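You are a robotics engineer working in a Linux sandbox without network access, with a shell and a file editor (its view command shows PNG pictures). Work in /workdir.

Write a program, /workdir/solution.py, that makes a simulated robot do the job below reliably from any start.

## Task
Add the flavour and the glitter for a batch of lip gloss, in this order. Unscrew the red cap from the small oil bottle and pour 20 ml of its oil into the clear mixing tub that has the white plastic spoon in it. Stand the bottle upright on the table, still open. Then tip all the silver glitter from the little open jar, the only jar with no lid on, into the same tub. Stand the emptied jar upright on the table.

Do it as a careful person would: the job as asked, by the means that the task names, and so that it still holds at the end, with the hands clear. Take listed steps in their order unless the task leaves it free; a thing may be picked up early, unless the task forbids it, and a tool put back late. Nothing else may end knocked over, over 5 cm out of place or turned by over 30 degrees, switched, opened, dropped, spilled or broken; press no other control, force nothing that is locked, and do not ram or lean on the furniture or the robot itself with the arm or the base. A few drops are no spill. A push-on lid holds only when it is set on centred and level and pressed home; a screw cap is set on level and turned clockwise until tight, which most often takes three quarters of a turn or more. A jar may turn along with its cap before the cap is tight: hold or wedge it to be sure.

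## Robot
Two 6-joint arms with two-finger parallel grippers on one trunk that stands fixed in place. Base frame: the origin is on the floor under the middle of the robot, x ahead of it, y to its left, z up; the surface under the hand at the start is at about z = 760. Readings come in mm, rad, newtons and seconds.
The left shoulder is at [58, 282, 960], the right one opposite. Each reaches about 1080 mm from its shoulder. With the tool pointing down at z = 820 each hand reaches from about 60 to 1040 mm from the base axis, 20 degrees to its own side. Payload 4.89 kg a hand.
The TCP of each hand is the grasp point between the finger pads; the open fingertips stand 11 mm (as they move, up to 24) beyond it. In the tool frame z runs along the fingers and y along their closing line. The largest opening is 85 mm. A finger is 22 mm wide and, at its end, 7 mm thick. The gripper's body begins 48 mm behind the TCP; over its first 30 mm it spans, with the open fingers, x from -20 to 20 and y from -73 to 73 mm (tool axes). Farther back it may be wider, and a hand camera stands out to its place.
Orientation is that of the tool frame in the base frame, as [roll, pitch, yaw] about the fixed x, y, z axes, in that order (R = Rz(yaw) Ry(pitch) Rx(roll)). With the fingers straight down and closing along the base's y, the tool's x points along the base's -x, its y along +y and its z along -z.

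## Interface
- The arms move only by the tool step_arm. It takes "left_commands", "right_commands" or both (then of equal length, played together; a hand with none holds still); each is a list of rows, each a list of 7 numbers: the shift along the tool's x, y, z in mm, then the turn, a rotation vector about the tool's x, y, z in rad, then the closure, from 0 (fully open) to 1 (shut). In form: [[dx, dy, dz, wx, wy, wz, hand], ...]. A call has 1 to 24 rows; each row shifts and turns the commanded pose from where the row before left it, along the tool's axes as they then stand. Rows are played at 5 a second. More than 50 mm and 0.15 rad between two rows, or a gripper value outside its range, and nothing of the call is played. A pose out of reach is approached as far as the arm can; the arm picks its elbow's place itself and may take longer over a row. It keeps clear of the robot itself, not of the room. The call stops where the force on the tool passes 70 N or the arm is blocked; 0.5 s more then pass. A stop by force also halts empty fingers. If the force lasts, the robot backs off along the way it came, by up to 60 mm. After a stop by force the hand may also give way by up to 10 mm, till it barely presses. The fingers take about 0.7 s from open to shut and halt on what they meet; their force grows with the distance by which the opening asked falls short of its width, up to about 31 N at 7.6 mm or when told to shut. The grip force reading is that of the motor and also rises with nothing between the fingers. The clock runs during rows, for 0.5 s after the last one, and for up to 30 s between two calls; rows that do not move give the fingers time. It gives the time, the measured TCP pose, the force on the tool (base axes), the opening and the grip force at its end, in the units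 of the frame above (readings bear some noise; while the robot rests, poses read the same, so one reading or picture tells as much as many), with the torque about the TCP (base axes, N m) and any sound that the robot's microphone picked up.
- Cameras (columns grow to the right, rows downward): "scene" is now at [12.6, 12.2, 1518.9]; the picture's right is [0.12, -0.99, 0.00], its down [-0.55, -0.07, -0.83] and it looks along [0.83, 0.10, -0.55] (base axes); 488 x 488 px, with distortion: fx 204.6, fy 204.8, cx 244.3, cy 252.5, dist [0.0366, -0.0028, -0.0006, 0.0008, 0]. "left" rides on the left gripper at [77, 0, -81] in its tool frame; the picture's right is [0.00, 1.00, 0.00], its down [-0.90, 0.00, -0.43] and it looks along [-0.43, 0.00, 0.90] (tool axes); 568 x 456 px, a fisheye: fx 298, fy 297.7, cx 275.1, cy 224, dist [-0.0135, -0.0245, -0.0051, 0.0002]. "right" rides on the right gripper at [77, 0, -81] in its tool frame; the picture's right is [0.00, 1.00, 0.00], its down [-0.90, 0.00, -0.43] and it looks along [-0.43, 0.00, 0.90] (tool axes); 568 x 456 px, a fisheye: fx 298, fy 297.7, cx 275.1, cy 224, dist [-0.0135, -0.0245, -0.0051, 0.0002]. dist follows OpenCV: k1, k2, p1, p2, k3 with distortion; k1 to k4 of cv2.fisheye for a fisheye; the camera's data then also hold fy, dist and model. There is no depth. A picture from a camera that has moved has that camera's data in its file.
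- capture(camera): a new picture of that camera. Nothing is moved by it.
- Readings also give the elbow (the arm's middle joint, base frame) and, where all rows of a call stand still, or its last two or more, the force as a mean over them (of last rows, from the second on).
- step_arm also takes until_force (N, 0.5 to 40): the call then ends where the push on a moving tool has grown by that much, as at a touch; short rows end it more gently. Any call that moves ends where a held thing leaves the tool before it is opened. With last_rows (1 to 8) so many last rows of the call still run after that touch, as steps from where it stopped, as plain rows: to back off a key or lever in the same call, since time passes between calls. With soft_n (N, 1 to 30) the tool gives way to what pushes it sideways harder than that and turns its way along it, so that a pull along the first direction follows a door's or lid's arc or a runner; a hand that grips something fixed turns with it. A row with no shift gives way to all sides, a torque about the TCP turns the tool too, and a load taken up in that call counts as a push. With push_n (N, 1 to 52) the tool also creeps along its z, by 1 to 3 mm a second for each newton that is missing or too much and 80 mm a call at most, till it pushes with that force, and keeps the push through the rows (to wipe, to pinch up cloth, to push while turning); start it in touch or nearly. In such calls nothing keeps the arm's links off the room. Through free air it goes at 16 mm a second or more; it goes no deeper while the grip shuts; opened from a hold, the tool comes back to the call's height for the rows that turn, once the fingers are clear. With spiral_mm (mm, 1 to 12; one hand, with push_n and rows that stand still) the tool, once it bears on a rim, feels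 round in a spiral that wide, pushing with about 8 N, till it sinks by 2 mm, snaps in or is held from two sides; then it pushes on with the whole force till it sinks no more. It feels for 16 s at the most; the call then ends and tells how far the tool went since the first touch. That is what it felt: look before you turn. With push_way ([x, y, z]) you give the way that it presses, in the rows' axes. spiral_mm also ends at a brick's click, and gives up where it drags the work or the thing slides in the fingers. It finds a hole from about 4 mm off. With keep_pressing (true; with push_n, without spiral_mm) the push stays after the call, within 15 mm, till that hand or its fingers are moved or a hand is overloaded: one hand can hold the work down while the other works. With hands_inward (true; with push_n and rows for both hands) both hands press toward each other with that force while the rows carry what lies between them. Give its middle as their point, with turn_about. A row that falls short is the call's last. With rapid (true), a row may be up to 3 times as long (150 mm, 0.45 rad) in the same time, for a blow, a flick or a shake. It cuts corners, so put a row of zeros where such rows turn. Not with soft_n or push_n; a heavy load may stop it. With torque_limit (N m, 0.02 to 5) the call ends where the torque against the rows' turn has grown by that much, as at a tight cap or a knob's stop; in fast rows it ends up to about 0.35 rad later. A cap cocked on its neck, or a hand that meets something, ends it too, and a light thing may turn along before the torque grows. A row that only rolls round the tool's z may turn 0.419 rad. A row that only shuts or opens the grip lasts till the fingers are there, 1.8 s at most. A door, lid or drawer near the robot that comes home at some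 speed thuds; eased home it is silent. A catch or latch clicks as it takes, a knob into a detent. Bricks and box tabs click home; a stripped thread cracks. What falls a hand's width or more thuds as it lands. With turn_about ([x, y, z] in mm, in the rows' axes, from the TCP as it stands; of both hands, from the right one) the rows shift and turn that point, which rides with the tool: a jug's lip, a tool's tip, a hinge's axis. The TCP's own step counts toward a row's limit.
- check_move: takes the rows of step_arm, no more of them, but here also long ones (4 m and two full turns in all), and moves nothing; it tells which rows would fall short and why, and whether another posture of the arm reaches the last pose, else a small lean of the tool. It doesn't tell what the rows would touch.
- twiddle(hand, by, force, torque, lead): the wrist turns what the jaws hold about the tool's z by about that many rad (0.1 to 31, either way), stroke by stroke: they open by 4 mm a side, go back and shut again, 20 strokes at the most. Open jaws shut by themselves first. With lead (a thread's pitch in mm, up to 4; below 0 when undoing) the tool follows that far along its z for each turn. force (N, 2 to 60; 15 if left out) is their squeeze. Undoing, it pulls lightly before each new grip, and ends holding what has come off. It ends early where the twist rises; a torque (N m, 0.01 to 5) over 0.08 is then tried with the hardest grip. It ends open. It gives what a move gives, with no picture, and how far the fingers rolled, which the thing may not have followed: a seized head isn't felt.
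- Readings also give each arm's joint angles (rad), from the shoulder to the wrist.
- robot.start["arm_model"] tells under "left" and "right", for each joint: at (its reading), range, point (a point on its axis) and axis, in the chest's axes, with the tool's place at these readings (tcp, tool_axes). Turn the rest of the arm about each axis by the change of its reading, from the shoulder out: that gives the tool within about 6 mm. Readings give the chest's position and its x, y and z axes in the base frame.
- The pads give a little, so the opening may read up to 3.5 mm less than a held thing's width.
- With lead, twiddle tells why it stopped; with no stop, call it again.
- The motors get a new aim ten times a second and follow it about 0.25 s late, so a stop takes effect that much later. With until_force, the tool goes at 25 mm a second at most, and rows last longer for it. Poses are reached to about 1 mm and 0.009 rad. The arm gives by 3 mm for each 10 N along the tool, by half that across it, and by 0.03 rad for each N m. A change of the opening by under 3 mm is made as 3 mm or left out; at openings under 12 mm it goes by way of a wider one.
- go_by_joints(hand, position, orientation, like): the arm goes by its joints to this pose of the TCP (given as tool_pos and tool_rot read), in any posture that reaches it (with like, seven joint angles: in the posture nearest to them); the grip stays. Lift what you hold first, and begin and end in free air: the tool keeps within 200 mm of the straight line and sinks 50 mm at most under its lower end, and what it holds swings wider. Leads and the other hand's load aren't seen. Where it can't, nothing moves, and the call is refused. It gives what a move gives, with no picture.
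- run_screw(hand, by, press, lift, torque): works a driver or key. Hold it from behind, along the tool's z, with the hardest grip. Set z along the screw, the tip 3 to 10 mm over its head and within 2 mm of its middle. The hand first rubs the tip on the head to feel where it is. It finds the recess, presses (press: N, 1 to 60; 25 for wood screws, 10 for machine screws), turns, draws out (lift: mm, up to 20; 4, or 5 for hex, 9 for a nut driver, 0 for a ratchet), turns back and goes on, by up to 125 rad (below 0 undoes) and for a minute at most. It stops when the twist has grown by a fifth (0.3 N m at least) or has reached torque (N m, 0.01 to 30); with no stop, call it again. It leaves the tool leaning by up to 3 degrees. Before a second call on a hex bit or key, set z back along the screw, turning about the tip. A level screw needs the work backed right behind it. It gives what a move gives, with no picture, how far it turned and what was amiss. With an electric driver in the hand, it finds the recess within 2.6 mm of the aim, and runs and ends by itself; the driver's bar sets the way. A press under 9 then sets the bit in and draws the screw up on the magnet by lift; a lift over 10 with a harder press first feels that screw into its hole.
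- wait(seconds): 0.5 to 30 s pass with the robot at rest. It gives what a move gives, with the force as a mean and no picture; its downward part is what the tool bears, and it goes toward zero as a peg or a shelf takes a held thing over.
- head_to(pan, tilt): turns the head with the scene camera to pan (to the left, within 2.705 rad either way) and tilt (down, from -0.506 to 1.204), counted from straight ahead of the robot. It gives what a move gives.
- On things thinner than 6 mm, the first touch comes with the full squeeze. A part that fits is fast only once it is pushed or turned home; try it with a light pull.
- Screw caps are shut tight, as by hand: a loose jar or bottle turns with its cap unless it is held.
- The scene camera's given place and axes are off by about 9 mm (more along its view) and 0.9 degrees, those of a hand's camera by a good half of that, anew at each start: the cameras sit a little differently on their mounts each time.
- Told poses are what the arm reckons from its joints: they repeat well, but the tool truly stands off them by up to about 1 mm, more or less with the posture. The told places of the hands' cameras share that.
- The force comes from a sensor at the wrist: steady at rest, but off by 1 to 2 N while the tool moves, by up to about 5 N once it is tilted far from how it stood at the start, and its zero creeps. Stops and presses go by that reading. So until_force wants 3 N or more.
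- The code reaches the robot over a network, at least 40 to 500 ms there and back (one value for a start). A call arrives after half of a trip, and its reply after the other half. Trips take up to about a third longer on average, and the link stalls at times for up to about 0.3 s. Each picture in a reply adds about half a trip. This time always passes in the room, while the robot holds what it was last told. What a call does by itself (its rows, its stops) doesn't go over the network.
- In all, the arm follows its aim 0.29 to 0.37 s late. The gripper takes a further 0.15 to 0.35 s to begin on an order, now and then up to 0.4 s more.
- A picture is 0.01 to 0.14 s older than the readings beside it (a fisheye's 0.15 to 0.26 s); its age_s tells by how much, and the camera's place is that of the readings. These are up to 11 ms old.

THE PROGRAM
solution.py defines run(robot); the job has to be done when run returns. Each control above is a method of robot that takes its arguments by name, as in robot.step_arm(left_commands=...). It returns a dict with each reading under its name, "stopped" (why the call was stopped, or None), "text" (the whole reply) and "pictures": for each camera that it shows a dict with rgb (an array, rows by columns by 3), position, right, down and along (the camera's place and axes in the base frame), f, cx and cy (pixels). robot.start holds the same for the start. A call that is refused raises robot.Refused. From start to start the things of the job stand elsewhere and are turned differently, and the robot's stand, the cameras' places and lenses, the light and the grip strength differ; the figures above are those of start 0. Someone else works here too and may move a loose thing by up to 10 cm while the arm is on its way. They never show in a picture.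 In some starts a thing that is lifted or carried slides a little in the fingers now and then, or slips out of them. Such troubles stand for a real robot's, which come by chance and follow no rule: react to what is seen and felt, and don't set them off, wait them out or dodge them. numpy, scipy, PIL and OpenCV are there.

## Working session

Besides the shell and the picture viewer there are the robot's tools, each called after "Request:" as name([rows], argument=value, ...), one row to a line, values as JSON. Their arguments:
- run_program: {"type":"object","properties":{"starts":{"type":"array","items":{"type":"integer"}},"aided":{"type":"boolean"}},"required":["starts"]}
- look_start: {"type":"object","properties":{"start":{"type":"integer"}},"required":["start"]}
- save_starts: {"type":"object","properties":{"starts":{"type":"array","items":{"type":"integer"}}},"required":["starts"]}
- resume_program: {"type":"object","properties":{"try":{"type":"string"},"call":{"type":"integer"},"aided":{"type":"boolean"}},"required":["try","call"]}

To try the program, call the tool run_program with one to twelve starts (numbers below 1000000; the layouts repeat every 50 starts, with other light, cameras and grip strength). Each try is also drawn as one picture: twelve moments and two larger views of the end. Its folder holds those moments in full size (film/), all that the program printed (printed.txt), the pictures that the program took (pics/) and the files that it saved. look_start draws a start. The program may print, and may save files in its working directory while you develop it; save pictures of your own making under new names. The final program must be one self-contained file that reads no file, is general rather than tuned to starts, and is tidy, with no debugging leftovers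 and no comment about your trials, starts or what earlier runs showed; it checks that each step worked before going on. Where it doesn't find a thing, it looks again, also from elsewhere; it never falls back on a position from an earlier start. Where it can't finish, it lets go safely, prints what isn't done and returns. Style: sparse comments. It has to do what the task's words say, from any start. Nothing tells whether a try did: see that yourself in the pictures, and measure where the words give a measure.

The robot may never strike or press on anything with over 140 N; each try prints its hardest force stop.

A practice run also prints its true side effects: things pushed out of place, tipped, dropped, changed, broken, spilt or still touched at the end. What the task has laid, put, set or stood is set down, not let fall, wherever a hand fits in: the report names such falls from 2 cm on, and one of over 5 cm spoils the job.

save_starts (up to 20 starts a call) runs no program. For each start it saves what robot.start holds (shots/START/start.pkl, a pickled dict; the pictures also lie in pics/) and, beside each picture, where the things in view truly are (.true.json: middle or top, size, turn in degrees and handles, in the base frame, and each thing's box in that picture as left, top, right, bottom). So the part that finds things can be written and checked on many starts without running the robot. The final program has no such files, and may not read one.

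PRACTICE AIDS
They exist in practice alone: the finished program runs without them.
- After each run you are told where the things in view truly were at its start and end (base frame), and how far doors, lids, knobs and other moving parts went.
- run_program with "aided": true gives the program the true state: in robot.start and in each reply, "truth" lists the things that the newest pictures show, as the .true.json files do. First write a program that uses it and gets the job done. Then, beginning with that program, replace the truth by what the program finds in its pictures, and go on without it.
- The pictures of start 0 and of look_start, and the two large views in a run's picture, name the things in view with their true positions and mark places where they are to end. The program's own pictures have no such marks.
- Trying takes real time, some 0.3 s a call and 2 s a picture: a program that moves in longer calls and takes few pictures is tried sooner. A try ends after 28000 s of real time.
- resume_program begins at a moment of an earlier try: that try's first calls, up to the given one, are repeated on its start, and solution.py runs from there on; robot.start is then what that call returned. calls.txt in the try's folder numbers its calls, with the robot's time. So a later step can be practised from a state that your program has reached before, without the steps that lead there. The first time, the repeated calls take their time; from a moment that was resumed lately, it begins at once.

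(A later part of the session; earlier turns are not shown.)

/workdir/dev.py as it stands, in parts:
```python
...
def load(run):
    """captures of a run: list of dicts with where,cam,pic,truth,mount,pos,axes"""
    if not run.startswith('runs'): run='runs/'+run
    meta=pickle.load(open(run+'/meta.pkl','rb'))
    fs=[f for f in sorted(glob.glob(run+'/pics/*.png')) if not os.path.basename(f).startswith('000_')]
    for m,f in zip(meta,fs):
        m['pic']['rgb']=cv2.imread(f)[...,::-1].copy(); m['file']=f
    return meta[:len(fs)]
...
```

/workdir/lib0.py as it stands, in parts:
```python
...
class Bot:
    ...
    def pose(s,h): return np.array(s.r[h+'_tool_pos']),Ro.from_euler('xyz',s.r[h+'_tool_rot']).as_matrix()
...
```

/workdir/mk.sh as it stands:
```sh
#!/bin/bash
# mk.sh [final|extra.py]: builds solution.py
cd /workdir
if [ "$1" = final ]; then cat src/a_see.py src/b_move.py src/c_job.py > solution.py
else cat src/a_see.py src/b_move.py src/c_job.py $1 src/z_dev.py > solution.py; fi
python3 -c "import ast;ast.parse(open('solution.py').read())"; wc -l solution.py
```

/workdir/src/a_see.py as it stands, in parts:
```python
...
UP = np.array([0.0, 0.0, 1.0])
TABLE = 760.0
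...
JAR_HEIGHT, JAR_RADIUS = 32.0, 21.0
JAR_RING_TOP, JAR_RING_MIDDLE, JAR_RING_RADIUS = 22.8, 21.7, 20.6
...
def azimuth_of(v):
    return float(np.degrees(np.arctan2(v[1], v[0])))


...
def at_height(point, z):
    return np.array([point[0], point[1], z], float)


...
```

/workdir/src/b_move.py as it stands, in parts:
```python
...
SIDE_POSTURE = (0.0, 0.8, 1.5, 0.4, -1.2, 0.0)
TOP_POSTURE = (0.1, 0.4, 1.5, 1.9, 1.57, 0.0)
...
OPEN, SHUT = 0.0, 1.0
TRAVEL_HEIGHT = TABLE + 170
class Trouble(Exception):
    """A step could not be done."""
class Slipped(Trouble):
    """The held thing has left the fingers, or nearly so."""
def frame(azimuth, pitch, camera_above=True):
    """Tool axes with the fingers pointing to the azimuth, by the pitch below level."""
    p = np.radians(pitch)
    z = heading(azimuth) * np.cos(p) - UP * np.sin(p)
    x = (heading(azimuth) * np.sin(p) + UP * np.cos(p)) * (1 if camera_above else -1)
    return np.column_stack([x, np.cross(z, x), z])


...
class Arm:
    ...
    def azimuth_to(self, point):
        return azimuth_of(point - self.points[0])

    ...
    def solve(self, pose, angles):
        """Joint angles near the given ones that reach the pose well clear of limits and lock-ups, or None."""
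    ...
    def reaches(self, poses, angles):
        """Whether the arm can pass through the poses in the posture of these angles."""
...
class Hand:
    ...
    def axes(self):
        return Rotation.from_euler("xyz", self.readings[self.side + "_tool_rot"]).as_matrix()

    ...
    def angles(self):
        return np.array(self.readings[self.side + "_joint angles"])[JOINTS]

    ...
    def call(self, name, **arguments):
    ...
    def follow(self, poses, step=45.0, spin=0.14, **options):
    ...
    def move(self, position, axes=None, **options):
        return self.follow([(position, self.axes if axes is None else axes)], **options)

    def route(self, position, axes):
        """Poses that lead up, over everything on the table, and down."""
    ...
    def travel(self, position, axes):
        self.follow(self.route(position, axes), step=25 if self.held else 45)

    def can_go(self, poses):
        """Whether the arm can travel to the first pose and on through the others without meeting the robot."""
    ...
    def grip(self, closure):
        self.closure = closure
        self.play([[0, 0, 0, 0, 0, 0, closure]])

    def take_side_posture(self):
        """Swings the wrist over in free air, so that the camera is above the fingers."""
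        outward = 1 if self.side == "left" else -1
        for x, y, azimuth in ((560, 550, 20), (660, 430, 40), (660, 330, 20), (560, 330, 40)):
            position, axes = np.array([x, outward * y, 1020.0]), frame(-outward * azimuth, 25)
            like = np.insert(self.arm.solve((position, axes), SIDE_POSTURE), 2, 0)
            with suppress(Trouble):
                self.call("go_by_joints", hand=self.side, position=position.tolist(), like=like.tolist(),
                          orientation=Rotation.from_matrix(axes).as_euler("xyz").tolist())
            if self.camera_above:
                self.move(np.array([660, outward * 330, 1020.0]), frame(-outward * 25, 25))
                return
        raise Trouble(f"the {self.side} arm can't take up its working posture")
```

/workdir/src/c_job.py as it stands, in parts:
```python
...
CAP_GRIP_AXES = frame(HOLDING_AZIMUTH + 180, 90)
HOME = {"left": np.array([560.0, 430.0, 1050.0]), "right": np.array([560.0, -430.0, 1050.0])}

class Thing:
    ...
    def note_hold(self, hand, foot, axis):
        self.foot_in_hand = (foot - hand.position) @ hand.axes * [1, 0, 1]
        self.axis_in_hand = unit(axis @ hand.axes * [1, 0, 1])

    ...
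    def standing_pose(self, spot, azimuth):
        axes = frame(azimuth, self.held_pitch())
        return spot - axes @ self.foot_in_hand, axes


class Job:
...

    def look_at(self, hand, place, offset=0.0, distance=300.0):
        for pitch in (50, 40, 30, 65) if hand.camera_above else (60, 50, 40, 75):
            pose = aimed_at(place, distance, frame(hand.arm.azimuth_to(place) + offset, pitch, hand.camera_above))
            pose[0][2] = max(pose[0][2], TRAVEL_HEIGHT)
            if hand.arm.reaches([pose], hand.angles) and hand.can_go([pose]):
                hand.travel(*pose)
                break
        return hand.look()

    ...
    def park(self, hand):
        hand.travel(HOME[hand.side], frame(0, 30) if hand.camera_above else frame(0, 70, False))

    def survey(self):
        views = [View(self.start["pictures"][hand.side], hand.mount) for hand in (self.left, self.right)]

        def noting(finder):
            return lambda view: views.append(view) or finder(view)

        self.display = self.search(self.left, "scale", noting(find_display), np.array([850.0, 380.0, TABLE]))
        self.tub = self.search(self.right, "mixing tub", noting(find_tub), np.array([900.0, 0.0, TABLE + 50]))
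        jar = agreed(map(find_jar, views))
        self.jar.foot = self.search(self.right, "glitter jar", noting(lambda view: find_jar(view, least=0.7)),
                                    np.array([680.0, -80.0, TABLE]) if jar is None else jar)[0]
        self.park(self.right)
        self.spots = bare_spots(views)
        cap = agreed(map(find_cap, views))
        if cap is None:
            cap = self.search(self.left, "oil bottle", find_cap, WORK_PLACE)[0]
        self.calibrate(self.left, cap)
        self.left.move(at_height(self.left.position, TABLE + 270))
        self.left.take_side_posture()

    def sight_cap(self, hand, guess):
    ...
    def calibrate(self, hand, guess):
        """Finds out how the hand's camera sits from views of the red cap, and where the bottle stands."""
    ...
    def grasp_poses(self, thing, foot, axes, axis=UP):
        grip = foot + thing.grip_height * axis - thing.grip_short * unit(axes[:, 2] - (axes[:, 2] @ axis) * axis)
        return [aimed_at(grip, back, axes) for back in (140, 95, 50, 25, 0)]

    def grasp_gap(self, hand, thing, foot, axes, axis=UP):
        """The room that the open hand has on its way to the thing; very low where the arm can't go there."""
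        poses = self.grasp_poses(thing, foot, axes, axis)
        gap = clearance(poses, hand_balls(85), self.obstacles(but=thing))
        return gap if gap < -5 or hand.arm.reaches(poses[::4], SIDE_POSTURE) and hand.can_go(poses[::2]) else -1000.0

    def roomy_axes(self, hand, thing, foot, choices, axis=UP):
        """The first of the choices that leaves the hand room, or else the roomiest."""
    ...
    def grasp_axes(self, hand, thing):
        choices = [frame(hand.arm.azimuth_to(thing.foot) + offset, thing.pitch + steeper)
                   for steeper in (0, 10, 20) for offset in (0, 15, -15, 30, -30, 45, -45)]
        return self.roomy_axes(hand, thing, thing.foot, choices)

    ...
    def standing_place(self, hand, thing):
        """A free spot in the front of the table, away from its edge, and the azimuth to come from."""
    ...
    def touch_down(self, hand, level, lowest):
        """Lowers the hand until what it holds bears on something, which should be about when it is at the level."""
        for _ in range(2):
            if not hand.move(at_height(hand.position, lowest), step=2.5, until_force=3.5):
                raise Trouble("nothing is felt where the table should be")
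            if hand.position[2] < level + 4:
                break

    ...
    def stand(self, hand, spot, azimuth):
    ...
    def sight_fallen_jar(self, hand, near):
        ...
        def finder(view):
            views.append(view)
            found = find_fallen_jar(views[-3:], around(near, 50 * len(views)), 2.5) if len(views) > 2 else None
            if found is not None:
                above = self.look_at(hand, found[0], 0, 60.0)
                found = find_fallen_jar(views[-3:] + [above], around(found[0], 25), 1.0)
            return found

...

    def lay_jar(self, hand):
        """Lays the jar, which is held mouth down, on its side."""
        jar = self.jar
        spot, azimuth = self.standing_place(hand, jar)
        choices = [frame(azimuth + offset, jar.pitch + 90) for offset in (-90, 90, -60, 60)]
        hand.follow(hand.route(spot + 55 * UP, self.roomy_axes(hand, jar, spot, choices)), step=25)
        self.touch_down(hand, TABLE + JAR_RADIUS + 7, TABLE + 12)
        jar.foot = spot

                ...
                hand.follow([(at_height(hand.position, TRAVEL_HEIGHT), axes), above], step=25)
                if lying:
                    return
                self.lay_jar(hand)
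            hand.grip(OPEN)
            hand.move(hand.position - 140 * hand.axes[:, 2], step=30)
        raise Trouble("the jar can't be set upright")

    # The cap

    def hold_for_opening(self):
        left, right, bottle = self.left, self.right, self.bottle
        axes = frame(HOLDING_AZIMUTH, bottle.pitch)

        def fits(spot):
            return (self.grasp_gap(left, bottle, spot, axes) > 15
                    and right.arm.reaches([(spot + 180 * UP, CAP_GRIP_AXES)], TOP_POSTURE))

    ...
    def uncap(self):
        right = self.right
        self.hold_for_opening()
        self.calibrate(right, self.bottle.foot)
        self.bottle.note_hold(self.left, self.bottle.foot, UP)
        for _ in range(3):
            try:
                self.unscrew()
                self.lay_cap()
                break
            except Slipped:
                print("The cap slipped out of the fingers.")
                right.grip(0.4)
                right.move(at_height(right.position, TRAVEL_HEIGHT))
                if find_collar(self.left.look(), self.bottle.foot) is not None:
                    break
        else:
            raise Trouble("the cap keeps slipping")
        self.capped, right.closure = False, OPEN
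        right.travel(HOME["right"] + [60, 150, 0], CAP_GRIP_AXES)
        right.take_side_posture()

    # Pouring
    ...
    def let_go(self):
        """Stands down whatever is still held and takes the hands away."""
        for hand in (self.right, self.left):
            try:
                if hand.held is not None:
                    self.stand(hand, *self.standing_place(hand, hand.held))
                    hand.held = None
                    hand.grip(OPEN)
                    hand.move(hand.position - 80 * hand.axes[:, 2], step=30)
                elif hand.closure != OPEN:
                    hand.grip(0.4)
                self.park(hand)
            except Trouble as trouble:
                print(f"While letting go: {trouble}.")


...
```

```bash
cd /workdir && python3 - <<'E'
def rep(a,b,n=1):
    global s
    assert s.count(a)==n,(a,s.count(a))
    s=s.replace(a,b)
s=open('src/b_move.py').read()
a=s.index("    def take_side_posture(self):")
s=s[:a]+'''    def swing_over(self, camera_above, top_pose):
        """Swings the wrist over in free air, so that the camera is above the fingers, or below as in the top pose."""
        if self.camera_above == camera_above:
            return
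        outward = 1 if self.side == "left" else -1
        for x, y, azimuth in ((560, 550, 20), (660, 430, 40), (660, 330, 20), (560, 330, 40)):
            side_pose = np.array([x, outward * y, 1020.0]), frame(-outward * azimuth, 25)
            start, goal = (top_pose, side_pose) if camera_above else (side_pose, top_pose)
            self.travel(*start)
            like = np.insert(self.arm.solve(goal, SIDE_POSTURE if camera_above else TOP_POSTURE), 2, 0)
            with suppress(Trouble):
                self.call("go_by_joints", hand=self.side, position=goal[0].tolist(), like=like.tolist(),
                          orientation=Rotation.from_matrix(goal[1]).as_euler("xyz").tolist())
            if self.camera_above == camera_above:
                self.move(np.array([660, outward * 330, 1020.0]),
                          frame(-outward * 25, 25) if camera_above else top_pose[1])
                return
        raise Trouble(f"the {self.side} arm can't change its posture")
'''
open('src/b_move.py','w').write(s)
s=open('src/c_job.py').read()
rep('''        self.left.move(at_height(self.left.position, TABLE + 270))
        self.left.take_side_posture()
''','''        self.left.swing_over(True, (at_height(self.left.position, TABLE + 270), self.left.axes))
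''')
rep('''        right.travel(HOME["right"] + [60, 150, 0], CAP_GRIP_AXES)
        right.take_side_posture()
''','''        right.swing_over(True, RIGHT_TOP_POSE)
''')
rep('''HOME = {''','''RIGHT_TOP_POSE = np.array([620.0, -280.0, 1050.0]), CAP_GRIP_AXES
HOME = {''')
rep('''    def look_at(self, hand, place, offset=0.0, distance=300.0):
        for pitch in (50, 40, 30, 65) if hand.camera_above else (60, 50, 40, 75):
''','''    def look_at(self, hand, place, offset=0.0, distance=300.0, pitches=None):
        for pitch in pitches or ((50, 40, 30, 65) if hand.camera_above else (60, 50, 40, 75)):
''')
rep('''self.look_at(hand, found[0], 0, 60.0)''','''self.look_at(hand, found[0], 0, 60.0, (50, 40) if hand.camera_above else (90, 75))''')
rep('''        return gap if gap < -5 or hand.arm.reaches(poses[::4], SIDE_POSTURE) and hand.can_go(poses[::2]) else -1000.0
''','''        posture = SIDE_POSTURE if hand.camera_above else TOP_POSTURE
        return gap if gap < -5 or hand.arm.reaches(poses[::4], posture) and hand.can_go(poses[::2]) else -1000.0
''')
a=s.index("    def lay_jar(self, hand):"); b=s.index("    # The cap\n")
s=s[:a]+'''    def hang_over(self, hand, place):
        hand.swing_over(False, RIGHT_TOP_POSE)
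        hand.travel(at_height(place, TRAVEL_HEIGHT), frame(hand.arm.azimuth_to(place), 90, False))

    def grip_fallen_jar(self, hand, foot, axes, axis):
        """Grips the jar and lifts it; tells whether it is held."""
        jar, before = self.jar, hand.axes
        poses = self.grasp_poses(jar, foot - 2 * axes[:, 2], axes, axis)
        hand.follow(hand.route(*poses[0]) + poses[1:], step=25)
        hand.grip(SHUT)
        if abs(hand.width - jar.width) < 4:
            hand.held = jar
            jar.note_hold(hand, foot, axis)
        else:
            hand.grip(OPEN)
        above = at_height(hand.position, TRAVEL_HEIGHT)
        hand.follow([(above, axes), (above, before)], step=25)
        return hand.held is jar

    def lay_jar(self, hand):
        """Lays the jar, which is held mouth down, on its side."""
        jar = self.jar
        jar.foot, azimuth = self.standing_place(hand, jar)
        self.hang_over(hand, jar.foot)
        choices = [frame(azimuth + offset, jar.pitch + 90) for offset in (-90, 90, -130, 130)]
        hand.travel(at_height(jar.foot, TRAVEL_HEIGHT), self.roomy_axes(hand, jar, jar.foot, choices))
        hand.move(jar.foot + 50 * UP, step=25)
        self.touch_down(hand, TABLE + JAR_RADIUS + 7, TABLE + 12)
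        hand.held = None
        hand.grip(OPEN)

    def recover_jar(self, hand):
        """Ends with the jar standing upright, or held so that it can be stood upright."""
        jar = self.jar
        jar.foot = at_height(hand.position, TABLE)
        self.park(self.left)
        for _ in range(5):
            ring, mouth = self.sight_fallen_jar(hand, jar.foot)
            jar.foot = at_height(ring, TABLE)
            if mouth[2] > 0:
                break
            if mouth[2] < 0:
                hand.swing_over(True, RIGHT_TOP_POSE)
                if self.grip_fallen_jar(hand, jar.foot, self.grasp_axes(hand, jar), UP):
                    self.lay_jar(hand)
                continue
            self.hang_over(hand, ring)
            foot = ring - JAR_RING_MIDDLE * mouth
            choices = [frame(azimuth_of(mouth) + offset, jar.pitch + 90) for offset in (0, 8, -8, 16, -16)]
            if self.grip_fallen_jar(hand, foot, self.roomy_axes(hand, jar, foot, choices, mouth), mouth):
                break
        else:
            raise Trouble("the jar can't be set upright")
        hand.swing_over(True, RIGHT_TOP_POSE)

'''+s[b:]
rep('''                if hand.held is not None:
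                    self.stand(''','''                if hand.held is not None:
                    hand.swing_over(True, RIGHT_TOP_POSE)
                    self.stand(''')
open('src/c_job.py','w').write(s)
E
cat > x_drop.py <<'E'

def _quick_uncap(self):
    self.park(self.left)
    self.calibrate(self.right, self.bottle.foot)
    self.right.swing_over(True, RIGHT_TOP_POSE)
Job.uncap = _quick_uncap
Job.pour_oil = Job.stand_bottle = lambda self: None
_hover = Job.hover
def _drop_hover(self, hand, spot, azimuth):
    if not self.jar_tipped:
        return _hover(self, hand, spot, azimuth)
    Job.hover = _hover
    rng = np.random.default_rng(int(abs(self.start["left_tool_pos"][0] * 1000 + self.start["right_tool_pos"][1] * 10)))
    variant = rng.integers(2)
    spot = spot + np.r_[rng.uniform(-50, 50, 2), 0]
    d = rng.uniform(30, 320) if variant else 90
    print("fake:", "lying" if variant else "upside down", "d", d, "mouth", azimuth + d, "at", spot)
    self.hang_over(hand, spot)
    hand.travel(spot + 170 * UP, frame(azimuth + d, 117))
    hand.move(spot + 30 * UP, step=15)
    hand.held = None
    hand.grip(OPEN)
    hand.move(hand.position + [0, 0, 100])
    self.hang_over(hand, spot)
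    if variant == 0:
        sight = Job.sight_fallen_jar
        def flipped(s, h, near):
            ring, mouth = sight(s, h, near)
            return ring - 11.4 * mouth, -mouth
        Job.sight_fallen_jar = flipped
        self.recover_jar(hand)
        Job.sight_fallen_jar = sight
        hand.travel(*self.jar.standing_pose(spot + 15 * UP, azimuth))
        self.touch_down(hand, TABLE + 24, TABLE + 10)
        hand.held = None
        hand.grip(OPEN)
        hand.move(hand.position + [0, 0, 100])
    hand.swing_over(True, RIGHT_TOP_POSE)
    hand.travel(spot + np.r_[rng.uniform(-40, 40, 2), 120], frame(azimuth, 27))
    hand.grip(SHUT)
    raise Slipped("fake")
Job.hover = _drop_hover
E
./mk.sh x_drop.py; awk 'length>120' src/[abc]*.py
```

```text
1380 solution.py
```

Request:
run_program(starts=[1,7,13,28,9,19], aided=true)

```text
start 1: the program ran to its end; ended at 135 s after 73 calls; force stops 0; side effects: none; picture: runs/033_start1/film.png
truly, at the start (base frame, mm): cherry oil bottle middle [753.0, -6.0, 806.0], turned 82.0 degrees; mixing tub middle [910.0, 50.0, 799.0], turned -76.0 degrees; work table top [925.0, 0.0, 760.0], turned -90.0 degrees; glitter jar middle [677.0, -68.0, 776.0], turned 121.0 degrees; lid middle [650.0, -300.0, 764.0], turned -90.0 degrees; lid middle [753.0, -6.0, 849.0], turned 82.0 degrees
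truly, at the end (base frame, mm): cherry oil bottle middle [753.0, -6.0, 806.0], turned 82.0 degrees; mixing tub middle [910.0, 50.0, 799.0], turned -76.0 degrees; work table top [925.0, 0.0, 760.0], turned -90.0 degrees; glitter jar middle [626.0, -87.0, 776.0], turned 122.0 degrees; lid middle [650.0, -300.0, 764.0], turned -90.0 degrees; kitchen scale tare button middle [824.0, 405.0, 779.0], slid to -0.0 (shut 0.0, open 2.0); pigment pouch middle [858.0, -488.0, 763.0], turned -93.0 degrees; pigment pouch middle [861.0, -381.0, 763.0], turned -86.0 degrees; kitchen scale middle [910.0, 460.0, 769.0], turned -90.0 degrees; purple pouch zip middle [900.0, -490.0, 763.0], turned to -0.0 degrees (shut 0.0, open 70.0)
truly, parts that move: kitchen scale tare button slides from 0 (shut) to 2 (open) mm: -0 at the start, -0 to -0 on the way, -0 at the end; blue pouch zip turns from 0 (shut) to 70 (open) degrees: -0 at the start, -0 to -0 on the way, -0 at the end; purple pouch zip turns from 0 (shut) to 70 (open) degrees: -0 at the start, -0 to -0 on the way, -0 at the end; red pouch zip turns from 0 (shut) to 70 (open) degrees: -0 at the start, -0 to -0 on the way, -0 at the end; alcohol spray trigger turns from 0 (shut) to 20 (open) degrees: -0 at the start, -0 to -0 on the way, -0 at the end; filler lever turns from 0 (shut) to 50 (open) degrees: -0 at the start, -0 to -0 on the way, -0 at the end
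fake: upside down d 90 mouth 120.37964559258506 at [588.041 -88.917 760.   ]
Stopped: the right arm can't change its posture. Not done: tip in the glitter, stand the jar on the table.
t 135.1 weights None None tilt None

start 7: the program ran to its end; ended at 142 s after 75 calls; force stops 0; side effects: none; picture: runs/033_start7/film.png
truly, at the start (base frame, mm): cherry oil bottle middle [698.0, 225.0, 806.0], turned -10.0 degrees; mixing tub middle [960.0, 50.0, 799.0], turned -76.0 degrees; work table top [975.0, 0.0, 760.0], turned -90.0 degrees; glitter jar middle [713.0, -207.0, 776.0], turned -77.0 degrees; lid middle [698.0, 225.0, 849.0], turned -10.0 degrees; kitchen scale tare button middle [874.0, 405.0, 779.0], slid to -0.0 (shut 0.0, open 2.0); lid middle [700.0, -300.0, 764.0], turned -90.0 degrees
truly, at the end (base frame, mm): cherry oil bottle middle [698.0, 225.0, 806.0], turned -10.0 degrees; mixing tub middle [960.0, 50.0, 799.0], turned -76.0 degrees; work table top [975.0, 0.0, 760.0], turned -90.0 degrees; glitter jar middle [682.0, -165.0, 776.0], turned -82.0 degrees; lid middle [698.0, 225.0, 849.0], turned -10.0 degrees; lid middle [700.0, -300.0, 764.0], turned -90.0 degrees; kitchen scale tare button middle [874.0, 405.0, 779.0], slid to -0.0 (shut 0.0, open 2.0); pigment pouch middle [908.0, -488.0, 763.0], turned -93.0 degrees
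truly, parts that move: kitchen scale tare button slides from 0 (shut) to 2 (open) mm: -0 at the start, -0 to -0 on the way, -0 at the end; blue pouch zip turns from 0 (shut) to 70 (open) degrees: -0 at the start, -0 to -0 on the way, -0 at the end; alcohol spray trigger turns from 0 (shut) to 20 (open) degrees: -0 at the start, -0 to -0 on the way, -0 at the end; red pouch zip turns from 0 (shut) to 70 (open) degrees: -0 at the start, -0 to -0 on the way, -0 at the end; purple pouch zip turns from 0 (shut) to 70 (open) degrees: -0 at the start, -0 to -0 on the way, -0 at the end
fake: lying d 119.4896821962597 mouth 141.76424546294456 at [ 655.406 -129.494  760.   ]
Stopped: the right arm can't change its posture. Not done: tip in the glitter, stand the jar on the table.
t 141.6 weights None None tilt None

start 13: the program ran to its end; ended at 127 s after 74 calls; force stops 0; side effects: none; picture: runs/033_start13/film.png
truly, at the start (base frame, mm): cherry oil bottle middle [588.0, 161.0, 806.0], turned 128.0 degrees; mixing tub middle [910.0, 0.0, 799.0], turned -76.0 degrees; work table top [925.0, -50.0, 760.0], turned -90.0 degrees; glitter jar middle [715.0, -239.0, 776.0], turned -55.0 degrees; lid middle [588.0, 161.0, 849.0], turned 128.0 degrees; lid middle [650.0, -350.0, 764.0], turned -90.0 degrees; pigment pouch middle [861.0, -431.0, 763.0], turned -86.0 degrees
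truly, at the end (base frame, mm): cherry oil bottle middle [588.0, 161.0, 806.0], turned 128.0 degrees; mixing tub middle [910.0, 0.0, 799.0], turned -76.0 degrees; work table top [925.0, -50.0, 760.0], turned -90.0 degrees; glitter jar middle [653.0, -214.0, 776.0], turned -50.0 degrees; lid middle [650.0, -350.0, 764.0], turned -90.0 degrees; lid middle [588.0, 161.0, 849.0], turned 128.0 degrees; kitchen scale tare button middle [824.0, 355.0, 779.0], slid to -0.0 (shut 0.0, open 2.0); pigment pouch middle [861.0, -431.0, 763.0], turned -86.0 degrees; pigment pouch middle [858.0, -538.0, 763.0], turned -93.0 degrees; glitter jar middle [830.0, 650.0, 776.0], turned -87.0 degrees; red pouch zip middle [902.0, -428.0, 763.0], turned to -0.0 degrees (shut 0.0, open 70.0); kitchen scale middle [910.0, 410.0, 769.0], turned -90.0 degrees
truly, parts that move: kitchen scale tare button slides from 0 (shut) to 2 (open) mm: -0 at the start, -0 to -0 on the way, -0 at the end; blue pouch zip turns from 0 (shut) to 70 (open) degrees: -0 at the start, -0 to -0 on the way, -0 at the end; red pouch zip turns from 0 (shut) to 70 (open) degrees: -0 at the start, -0 to -0 on the way, -0 at the end; purple pouch zip turns from 0 (shut) to 70 (open) degrees: -0 at the start, -0 to -0 on the way, -0 at the end; alcohol spray trigger turns from 0 (shut) to 20 (open) degrees: -0 at the start, -0 to -0 on the way, -0 at the end
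fake: lying d 172.1522479679779 mouth 191.40768144351577 at [ 660.615 -242.674  760.   ]
Stopped: the right arm can't change its posture. Not done: tip in the glitter, stand the jar on the table.
t 126.9 weights None None tilt None

start 28: the program ran to its end; ended at 117 s after 74 calls; force stops 0; side effects: none; picture: runs/033_start28/film.png
truly, at the start (base frame, mm): cherry oil bottle middle [786.0, 75.0, 806.0], turned -63.0 degrees; mixing tub middle [960.0, -50.0, 799.0], turned -76.0 degrees; work table top [975.0, -100.0, 760.0], turned -90.0 degrees; glitter jar middle [706.0, -96.0, 776.0], turned -29.0 degrees; lid middle [700.0, -400.0, 764.0], turned -90.0 degrees; lid middle [786.0, 75.0, 849.0], turned -63.0 degrees
truly, at the end (base frame, mm): cherry oil bottle middle [786.0, 75.0, 806.0], turned -63.0 degrees; mixing tub middle [960.0, -50.0, 799.0], turned -76.0 degrees; work table top [975.0, -100.0, 760.0], turned -90.0 degrees; glitter jar middle [662.0, -124.0, 776.0], turned -27.0 degrees; lid middle [700.0, -400.0, 764.0], turned -90.0 degrees; kitchen scale tare button middle [874.0, 305.0, 779.0], slid to -0.0 (shut 0.0, open 2.0); lid middle [880.0, 600.0, 791.0], turned -87.0 degrees
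truly, parts that move: kitchen scale tare button slides from 0 (shut) to 2 (open) mm: -0 at the start, -0 to -0 on the way, -0 at the end; blue pouch zip turns from 0 (shut) to 70 (open) degrees: -0 at the start, -0 to -0 on the way, -0 at the end; red pouch zip turns from 0 (shut) to 70 (open) degrees: -0 at the start, -0 to -0 on the way, -0 at the end; purple pouch zip turns from 0 (shut) to 70 (open) degrees: -0 at the start, -0 to -0 on the way, -0 at the end
fake: lying d 74.48706580388475 mouth 100.66248571069873 at [627.908 -97.963 760.   ]
Stopped: the right arm can't change its posture. Not done: tip in the glitter, stand the jar on the table.
t 116.5 weights None None tilt None

start 9: the program ran to its end; ended at 117 s after 74 calls; force stops 0; side effects: none; picture: runs/033_start9/film.png
truly, at the start (base frame, mm): cherry oil bottle middle [530.0, -65.0, 806.0], turned -82.0 degrees; mixing tub middle [860.0, 0.0, 799.0], turned -76.0 degrees; work table top [875.0, -50.0, 760.0], turned -90.0 degrees; glitter jar middle [602.0, -241.0, 776.0], turned -119.0 degrees; lid middle [530.0, -65.0, 849.0], turned -82.0 degrees; lid middle [600.0, -350.0, 764.0], turned -90.0 degrees; kitchen scale tare button middle [774.0, 355.0, 779.0], slid to -0.0 (shut 0.0, open 2.0)
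truly, at the end (base frame, mm): cherry oil bottle middle [530.0, -65.0, 806.0], turned -82.0 degrees; mixing tub middle [860.0, 0.0, 799.0], turned -76.0 degrees; work table top [875.0, -50.0, 760.0], turned -90.0 degrees; glitter jar middle [650.0, -201.0, 776.0], turned -116.0 degrees; lid middle [600.0, -350.0, 764.0], turned -90.0 degrees; kitchen scale tare button middle [774.0, 355.0, 779.0], slid to -0.0 (shut 0.0, open 2.0); pigment pouch middle [811.0, -431.0, 763.0], turned -86.0 degrees; pigment pouch middle [808.0, -538.0, 763.0], turned -93.0 degrees; lid middle [780.0, 650.0, 791.0], turned -87.0 degrees; kitchen scale middle [860.0, 410.0, 769.0], turned -90.0 degrees; red pouch zip middle [852.0, -428.0, 763.0], turned to -0.0 degrees (shut 0.0, open 70.0); lid middle [530.0, -65.0, 849.0], turned -82.0 degrees; purple pouch zip middle [850.0, -540.0, 763.0], turned to -0.0 degrees (shut 0.0, open 70.0)
truly, parts that move: kitchen scale tare button slides from 0 (shut) to 2 (open) mm: -0 at the start, -0 to -0 on the way, -0 at the end; blue pouch zip turns from 0 (shut) to 70 (open) degrees: -0 at the start, -0 to -0 on the way, -0 at the end; red pouch zip turns from 0 (shut) to 70 (open) degrees: -0 at the start, -0 to -0 on the way, -0 at the end; purple pouch zip turns from 0 (shut) to 70 (open) degrees: -0 at the start, -0 to -0 on the way, -0 at the end; alcohol spray trigger turns from 0 (shut) to 20 (open) degrees: -0 at the start, -0 to -0 on the way, -0 at the end; filler lever turns from 0 (shut) to 50 (open) degrees: -0 at the start, -0 to -0 on the way, -0 at the end
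fake: upside down d 90 mouth 110.2788441320708 at [ 660.83  -168.753  760.   ]
Stopped: the right arm can't change its posture. Not done: tip in the glitter, stand the jar on the table.
t 116.9 weights None None tilt None

start 19: the program ran to its end; ended at 133 s after 75 calls; force stops 0; side effects: none; picture: runs/033_start19/film.png
truly, at the start (base frame, mm): cherry oil bottle middle [597.0, -127.0, 806.0], turned -99.0 degrees; mixing tub middle [910.0, -50.0, 799.0], turned -76.0 degrees; work table top [925.0, -100.0, 760.0], turned -90.0 degrees; glitter jar middle [719.0, -250.0, 776.0], turned -174.0 degrees; lid middle [597.0, -127.0, 849.0], turned -99.0 degrees
truly, at the end (base frame, mm): cherry oil bottle middle [597.0, -127.0, 806.0], turned -99.0 degrees; mixing tub middle [910.0, -50.0, 799.0], turned -76.0 degrees; work table top [925.0, -100.0, 760.0], turned -90.0 degrees; glitter jar middle [661.0, -255.0, 776.0], turned -172.0 degrees; lid middle [650.0, -400.0, 764.0], turned -90.0 degrees; lid middle [597.0, -127.0, 849.0], turned -99.0 degrees; kitchen scale tare button middle [824.0, 305.0, 779.0], slid to -0.0 (shut 0.0, open 2.0); lid middle [830.0, 600.0, 791.0], turned -87.0 degrees; pigment pouch middle [861.0, -481.0, 763.0], turned -86.0 degrees; glitter jar middle [830.0, 600.0, 776.0], turned -87.0 degrees; pigment pouch middle [858.0, -588.0, 763.0], turned -93.0 degrees; lid middle [940.0, 560.0, 849.0], turned -81.0 degrees; red pouch zip middle [902.0, -478.0, 763.0], turned to -0.0 degrees (shut 0.0, open 70.0)
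truly, parts that move: kitchen scale tare button slides from 0 (shut) to 2 (open) mm: -0 at the start, -0 to -0 on the way, -0 at the end; blue pouch zip turns from 0 (shut) to 70 (open) degrees: -0 at the start, -0 to -0 on the way, -0 at the end; red pouch zip turns from 0 (shut) to 70 (open) degrees: -0 at the start, -0 to -0 on the way, -0 at the end; purple pouch zip turns from 0 (shut) to 70 (open) degrees: -0 at the start, -0 to -0 on the way, -0 at the end
fake: upside down d 90 mouth 105.38518835365358 at [ 656.102 -276.757  760.   ]
Stopped: the right arm can't change its posture. Not done: tip in the glitter, stand the jar on the table.
t 132.7 weights None None tilt None
```

```bash
cd /workdir && tail -16 runs/033_start1/log.txt | cut -c1-170; tail -16 runs/033_start1/calls.txt | cut -c1-250; grep -rh "go_by_joints" runs/022_start516/calls.txt | cut -c1-400; grep -h "Stopped" runs/022_start516/printed.txt; python3 - <<'E'
import pickle
s=pickle.load(open('shots/0/start.pkl','rb'))
print(s['arm_model']['right']['range'], s['arm_model']['right']['at'])
E
```

```text
99.4 IN[-2 -1  7]t20 r pour_glitter n24 [901.0, 41.2, 890.0] w40.8 F[-3.3, -2.5, 1.2] 
102.8 IN[-2  0  7]t21 l pour_glitter>park>travel n8 [561.5, 430.5, 1049.5] w85.2 F[-0.1, -3.6, -1.7] 
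108.8 IN[-3  0  8]t6 r pour_glitter>_drop_hover>hang_over>swing_over>travel n24 [632.9, -422.5, 1000.4] w40.8 F[-2.4, -2.5, 1.4] 
110.9 IN[-3  0  8]t2 r pour_glitter>_drop_hover>hang_over>swing_over>travel n6 [560.0, -549.3, 1020.2] w40.8 F[-1.8, -2.7, 2.1] 
113.5 IN[-2  0  8]t2 r pour_glitter>_drop_hover>hang_over>swing_over>travel n7 [660.2, -429.6, 1019.7] w40.8 F[-3.1, -1.0, 1.4] 
115.5 IN[-3  0  8]t2 r pour_glitter>_drop_hover>hang_over>swing_over>travel n4 [660.3, -330.5, 1019.9] w40.8 F[-2.7, -2.8, 1.3] 
117.7 IN[-2  0  8]t2 r pour_glitter>_drop_hover>hang_over>swing_over>travel n5 [559.1, -329.7, 1020.5] w40.8 F[-2.7, -1.3, 1.3] 
122.1 IN[-2 -1  8]t2 r let_go>stand>hover>travel n15 [621.9, -90.8, 830.5] w40.8 F[-2.3, -1.6, 1.3] 
  PIC 19 right let_go>stand>hover>check_hold {'cher': ([753.0, -6.0, 806.0], 0), 'mixi': ([910.0, 50.0, 799.0], 0), 'glit': ([626.0, -87.0, 825.0], 2)}
     = fit_held (array([626.634, -88.688, 831.205]), array([0.004, 0.003, 1.   ]))
124.1 IN[-2  0  8]t1 r let_go>stand>move n2 [620.8, -90.3, 807.1] w40.8 F[-2.6, -2.0, 1.4] 
127.5 IN[-3  0  8]t1 r let_go>stand>touch_down>move n21 [621.3, -90.1, 782.2] w40.8 F[-1.9, -1.4, 2.6] stopped in row 13 (right hand): the force on the tool changed by as
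129.4 r let_go>grip n1 [621.3, -90.1, 782.2] w85.2 F[-2.0, -1.6, 1.9] 
130.9 r let_go>move n3 [559.8, -126.5, 817.9] w85.2 F[-2.2, -1.5, 2.0] 
134.0 r let_go>park>travel n11 [560.0, -429.8, 1050.3] w85.2 F[-1.6, -3.2, 1.8] 
135.1 l let_go>park>travel n1 [560.2, 429.9, 1049.3] w85.2 F[-0.2, -3.5, -0.7] 
54 102.8 s step_arm
55 103.0 s check_move
56 108.8 s step_arm
57 110.9 s step_arm
58 113.5 s step_arm
59 115.5 s step_arm
60 117.7 s step_arm
61 118.2 s check_move
62 122.1 s step_arm
63 122.4 s capture
64 124.1 s step_arm
65 127.5 s step_arm
66 129.4 s step_arm
67 130.9 s step_arm
68 134.0 s step_arm
69 135.1 s step_arm
Stopped: the left arm refused a move: it found no way there; nothing moved. Not done: find the things, unscrew the cap, pour 20 ml of oil, stand the bottle on the table, tip in the glitter, stand the jar on the table.
[[-2.96706, 2.96706], [-1.65806, 1.95477], [0.0, 0.0], [0.03491, 2.86234], [-1.15192, 4.76475], [-2.96706, 2.96706], [-3.05433, 3.05433]] [0.24836, 0.08447, 0.0, 1.38789, 1.47288, 1.57132, 0.24749]
```

```bash
cd /workdir && cat > x_probe.py <<'E'

def _probe(self):
    right = self.right
    out = open('probe.txt', 'w')
    print(right.angles, file=out)
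    right.travel(*RIGHT_TOP_POSE)
    print(right.angles, right.arm.solve(RIGHT_TOP_POSE, TOP_POSTURE), file=out)
    goals = [RIGHT_TOP_POSE, (np.array([620., -280, 1020]), frame(0, 70, False)), (np.array([660., -330, 1000]), frame(25, 60, False)),
             (np.array([660., -330, 1000]), frame(-25, 60, False)), (np.array([600., -450, 1020]), frame(-40, 50, False)), (np.array([600., -450, 1020]), frame(40, 50, False))]
    for goal in goals:
        for x, y, azimuth in ((560, 550, 20), (660, 430, 40), (660, 330, -30)):
            right.swing_over(True, RIGHT_TOP_POSE)
            right.travel(np.array([x, -y, 1020.0]), frame(azimuth, 25))
            like = np.insert(right.arm.solve(goal, TOP_POSTURE), 2, 0)
            a = right.angles
            try:
                right.call("go_by_joints", hand='right', position=goal[0].tolist(), like=like.tolist(), orientation=Rotation.from_matrix(goal[1]).as_euler("xyz").tolist())
                r = 'OK'
            except Trouble as t:
                r = str(t)
            print(goal[0], (x, y, azimuth), a.round(2), like.round(2), right.angles.round(2), r, file=out, flush=True)
    raise Trouble('probe')
Job.survey = _probe
Job.let_go = lambda self: None
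E
./mk.sh x_probe.py
```

```text
1362 solution.py
```

Request:
run_program(starts=[1], aided=true)

```text
start 1: the program ran to its end; ended at 263 s after 91 calls; force stops 0; side effects: none; picture: runs/034_start1/film.png
truly, at the start (base frame, mm): cherry oil bottle middle [753.0, -6.0, 806.0], turned 82.0 degrees; mixing tub middle [910.0, 50.0, 799.0], turned -76.0 degrees; work table top [925.0, 0.0, 760.0], turned -90.0 degrees; glitter jar middle [677.0, -68.0, 776.0], turned 121.0 degrees; lid middle [650.0, -300.0, 764.0], turned -90.0 degrees; lid middle [753.0, -6.0, 849.0], turned 82.0 degrees
truly, at the end (base frame, mm): cherry oil bottle middle [753.0, -6.0, 806.0], turned 82.0 degrees; mixing tub middle [910.0, 50.0, 799.0], turned -76.0 degrees; work table top [925.0, 0.0, 760.0], turned -90.0 degrees; glitter jar middle [677.0, -68.0, 776.0], turned 121.0 degrees; lid middle [650.0, -300.0, 764.0], turned -90.0 degrees; pigment pouch middle [858.0, -488.0, 763.0], turned -93.0 degrees; pigment pouch middle [861.0, -381.0, 763.0], turned -86.0 degrees; purple pouch zip middle [900.0, -490.0, 763.0], turned to -0.0 degrees (shut 0.0, open 70.0); mini spatula middle [830.0, -657.0, 763.0], turned -95.0 degrees; red pouch zip middle [902.0, -378.0, 763.0], turned to -0.0 degrees (shut 0.0, open 70.0); mini spatula middle [880.0, -657.0, 763.0], turned -86.0 degrees
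truly, parts that move: red pouch zip turns from 0 (shut) to 70 (open) degrees: -0 at the start, -0 to -0 on the way, -0 at the end; alcohol spray trigger turns from 0 (shut) to 20 (open) degrees: -0 at the start, -0 to -0 on the way, -0 at the end; purple pouch zip turns from 0 (shut) to 70 (open) degrees: -0 at the start, -0 to -0 on the way, -0 at the end; filler lever turns from 0 (shut) to 50 (open) degrees: -0 at the start, -0 to -0 on the way, -0 at the end; blue pouch zip turns from 0 (shut) to 70 (open) degrees: -0 at the start, -0 to -0 on the way, -0 at the end
Stopped: probe. Not done: find the things, unscrew the cap, pour 20 ml of oil, stand the bottle on the table, tip in the glitter, stand the jar on the table.
t 263.3 weights None None tilt None
```

```bash
cd /workdir && cat runs/034_start1/probe.txt
```

```text
[0.183 0.014 1.552 1.566 1.571 0.183]
[0.009 0.185 1.606 1.791 1.567 0.445] [0.01  0.186 1.605 1.791 1.571 0.447]
[ 620. -280. 1050.] (560, 550, 20) [-0.99  0.22  1.92 -0.56 -0.49 -1.07] [0.01 0.19 0.   1.6  1.79 1.57 0.45] [0.01 0.19 1.6  1.79 1.57 0.45] OK
[ 620. -280. 1050.] (660, 430, 40) [-0.64  0.43  1.61 -0.63 -0.49 -1.05] [0.01 0.19 0.   1.6  1.79 1.57 0.45] [0.01 0.19 1.6  1.79 1.57 0.45] OK
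[ 620. -280. 1050.] (660, 330, -30) [ 0.15  0.3   1.68 -0.12 -2.17  0.32] [0.01 0.19 0.   1.6  1.79 1.57 0.45] [0.01 0.19 1.6  1.79 1.57 0.44] OK
[ 620. -280. 1020.] (560, 550, 20) [-0.99  0.22  1.91 -0.56 -0.49 -1.07] [0.01 0.07 0.   1.95 2.37 1.57 0.01] [0.01 0.08 1.94 2.36 1.57 0.01] OK
[ 620. -280. 1020.] (660, 430, 40) [-0.63  0.43  1.61 -0.62 -0.49 -1.04] [0.01 0.07 0.   1.95 2.37 1.57 0.01] [0.01 0.08 1.94 2.37 1.58 0.01] OK
[ 620. -280. 1020.] (660, 330, -30) [ 0.15  0.3   1.69 -0.11 -2.17  0.32] [0.01 0.07 0.   1.95 2.37 1.57 0.01] [0.01 0.08 1.94 2.37 1.57 0.01] OK
[ 660. -330. 1000.] (560, 550, 20) [-0.99  0.22  1.92 -0.56 -0.49 -1.08] [-0.2   0.13  0.    2.02  2.58  1.27 -0.57] [-0.2   0.13  2.02  2.59  1.27 -0.56] OK
[ 660. -330. 1000.] (660, 430, 40) [-0.63  0.44  1.61 -0.64 -0.49 -1.05] [-0.2   0.13  0.    2.02  2.58  1.27 -0.57] [-0.2   0.13  2.02  2.58  1.27 -0.56] OK
[ 660. -330. 1000.] (660, 330, -30) [ 0.15  0.3   1.68 -0.12 -2.17  0.33] [-0.2   0.13  0.    2.02  2.58  1.27 -0.57] [-0.2   0.13  2.02  2.58  1.27 -0.57] OK
[ 660. -330. 1000.] (560, 550, 20) [-0.99  0.22  1.92 -0.56 -0.48 -1.07] [0.01 0.18 0.   1.97 2.63 1.79 0.4 ] [0.01 0.18 1.97 2.63 1.79 0.4 ] OK
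[ 660. -330. 1000.] (660, 430, 40) [-0.63  0.42  1.62 -0.62 -0.5  -1.04] [0.01 0.18 0.   1.97 2.63 1.79 0.4 ] [0.01 0.18 1.97 2.63 1.79 0.4 ] OK
[ 660. -330. 1000.] (660, 330, -30) [ 0.15  0.3   1.68 -0.13 -2.16  0.32] [0.01 0.18 0.   1.97 2.63 1.79 0.4 ] [0.01 0.18 1.97 2.62 1.79 0.4 ] OK
[ 600. -450. 1020.] (560, 550, 20) [-0.99  0.21  1.92 -0.55 -0.49 -1.06] [-0.16  0.03  0.    2.19  2.85  1.91  0.43] [-0.15  0.03  2.19  2.84  1.91  0.44] OK
[ 600. -450. 1020.] (660, 430, 40) [-0.63  0.43  1.61 -0.62 -0.49 -1.04] [-0.16  0.03  0.    2.19  2.85  1.91  0.43] [-0.16  0.03  2.19  2.84  1.91  0.44] OK
[ 600. -450. 1020.] (660, 330, -30) [ 0.16  0.31  1.67 -0.13 -2.18  0.33] [-0.16  0.03  0.    2.19  2.85  1.91  0.43] [-0.15  0.03  2.19  2.84  1.92  0.44] OK
[ 600. -450. 1020.] (560, 550, 20) [-0.99  0.21  1.92 -0.56 -0.49 -1.07] [-0.61 -0.03  0.    2.14  2.32  0.9  -1.23] [-0.61 -0.04  2.14  2.32  0.9  -1.23] OK
[ 600. -450. 1020.] (660, 430, 40) [-0.63  0.43  1.61 -0.63 -0.49 -1.05] [-0.61 -0.03  0.    2.14  2.32  0.9  -1.23] [-0.61 -0.04  2.14  2.32  0.9  -1.23] OK
[ 600. -450. 1020.] (660, 330, -30) [ 0.15  0.3   1.68 -0.12 -2.17  0.32] [-0.61 -0.03  0.    2.14  2.32  0.9  -1.23] [-0.61 -0.03  2.14  2.32  0.9  -1.23] OK
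```

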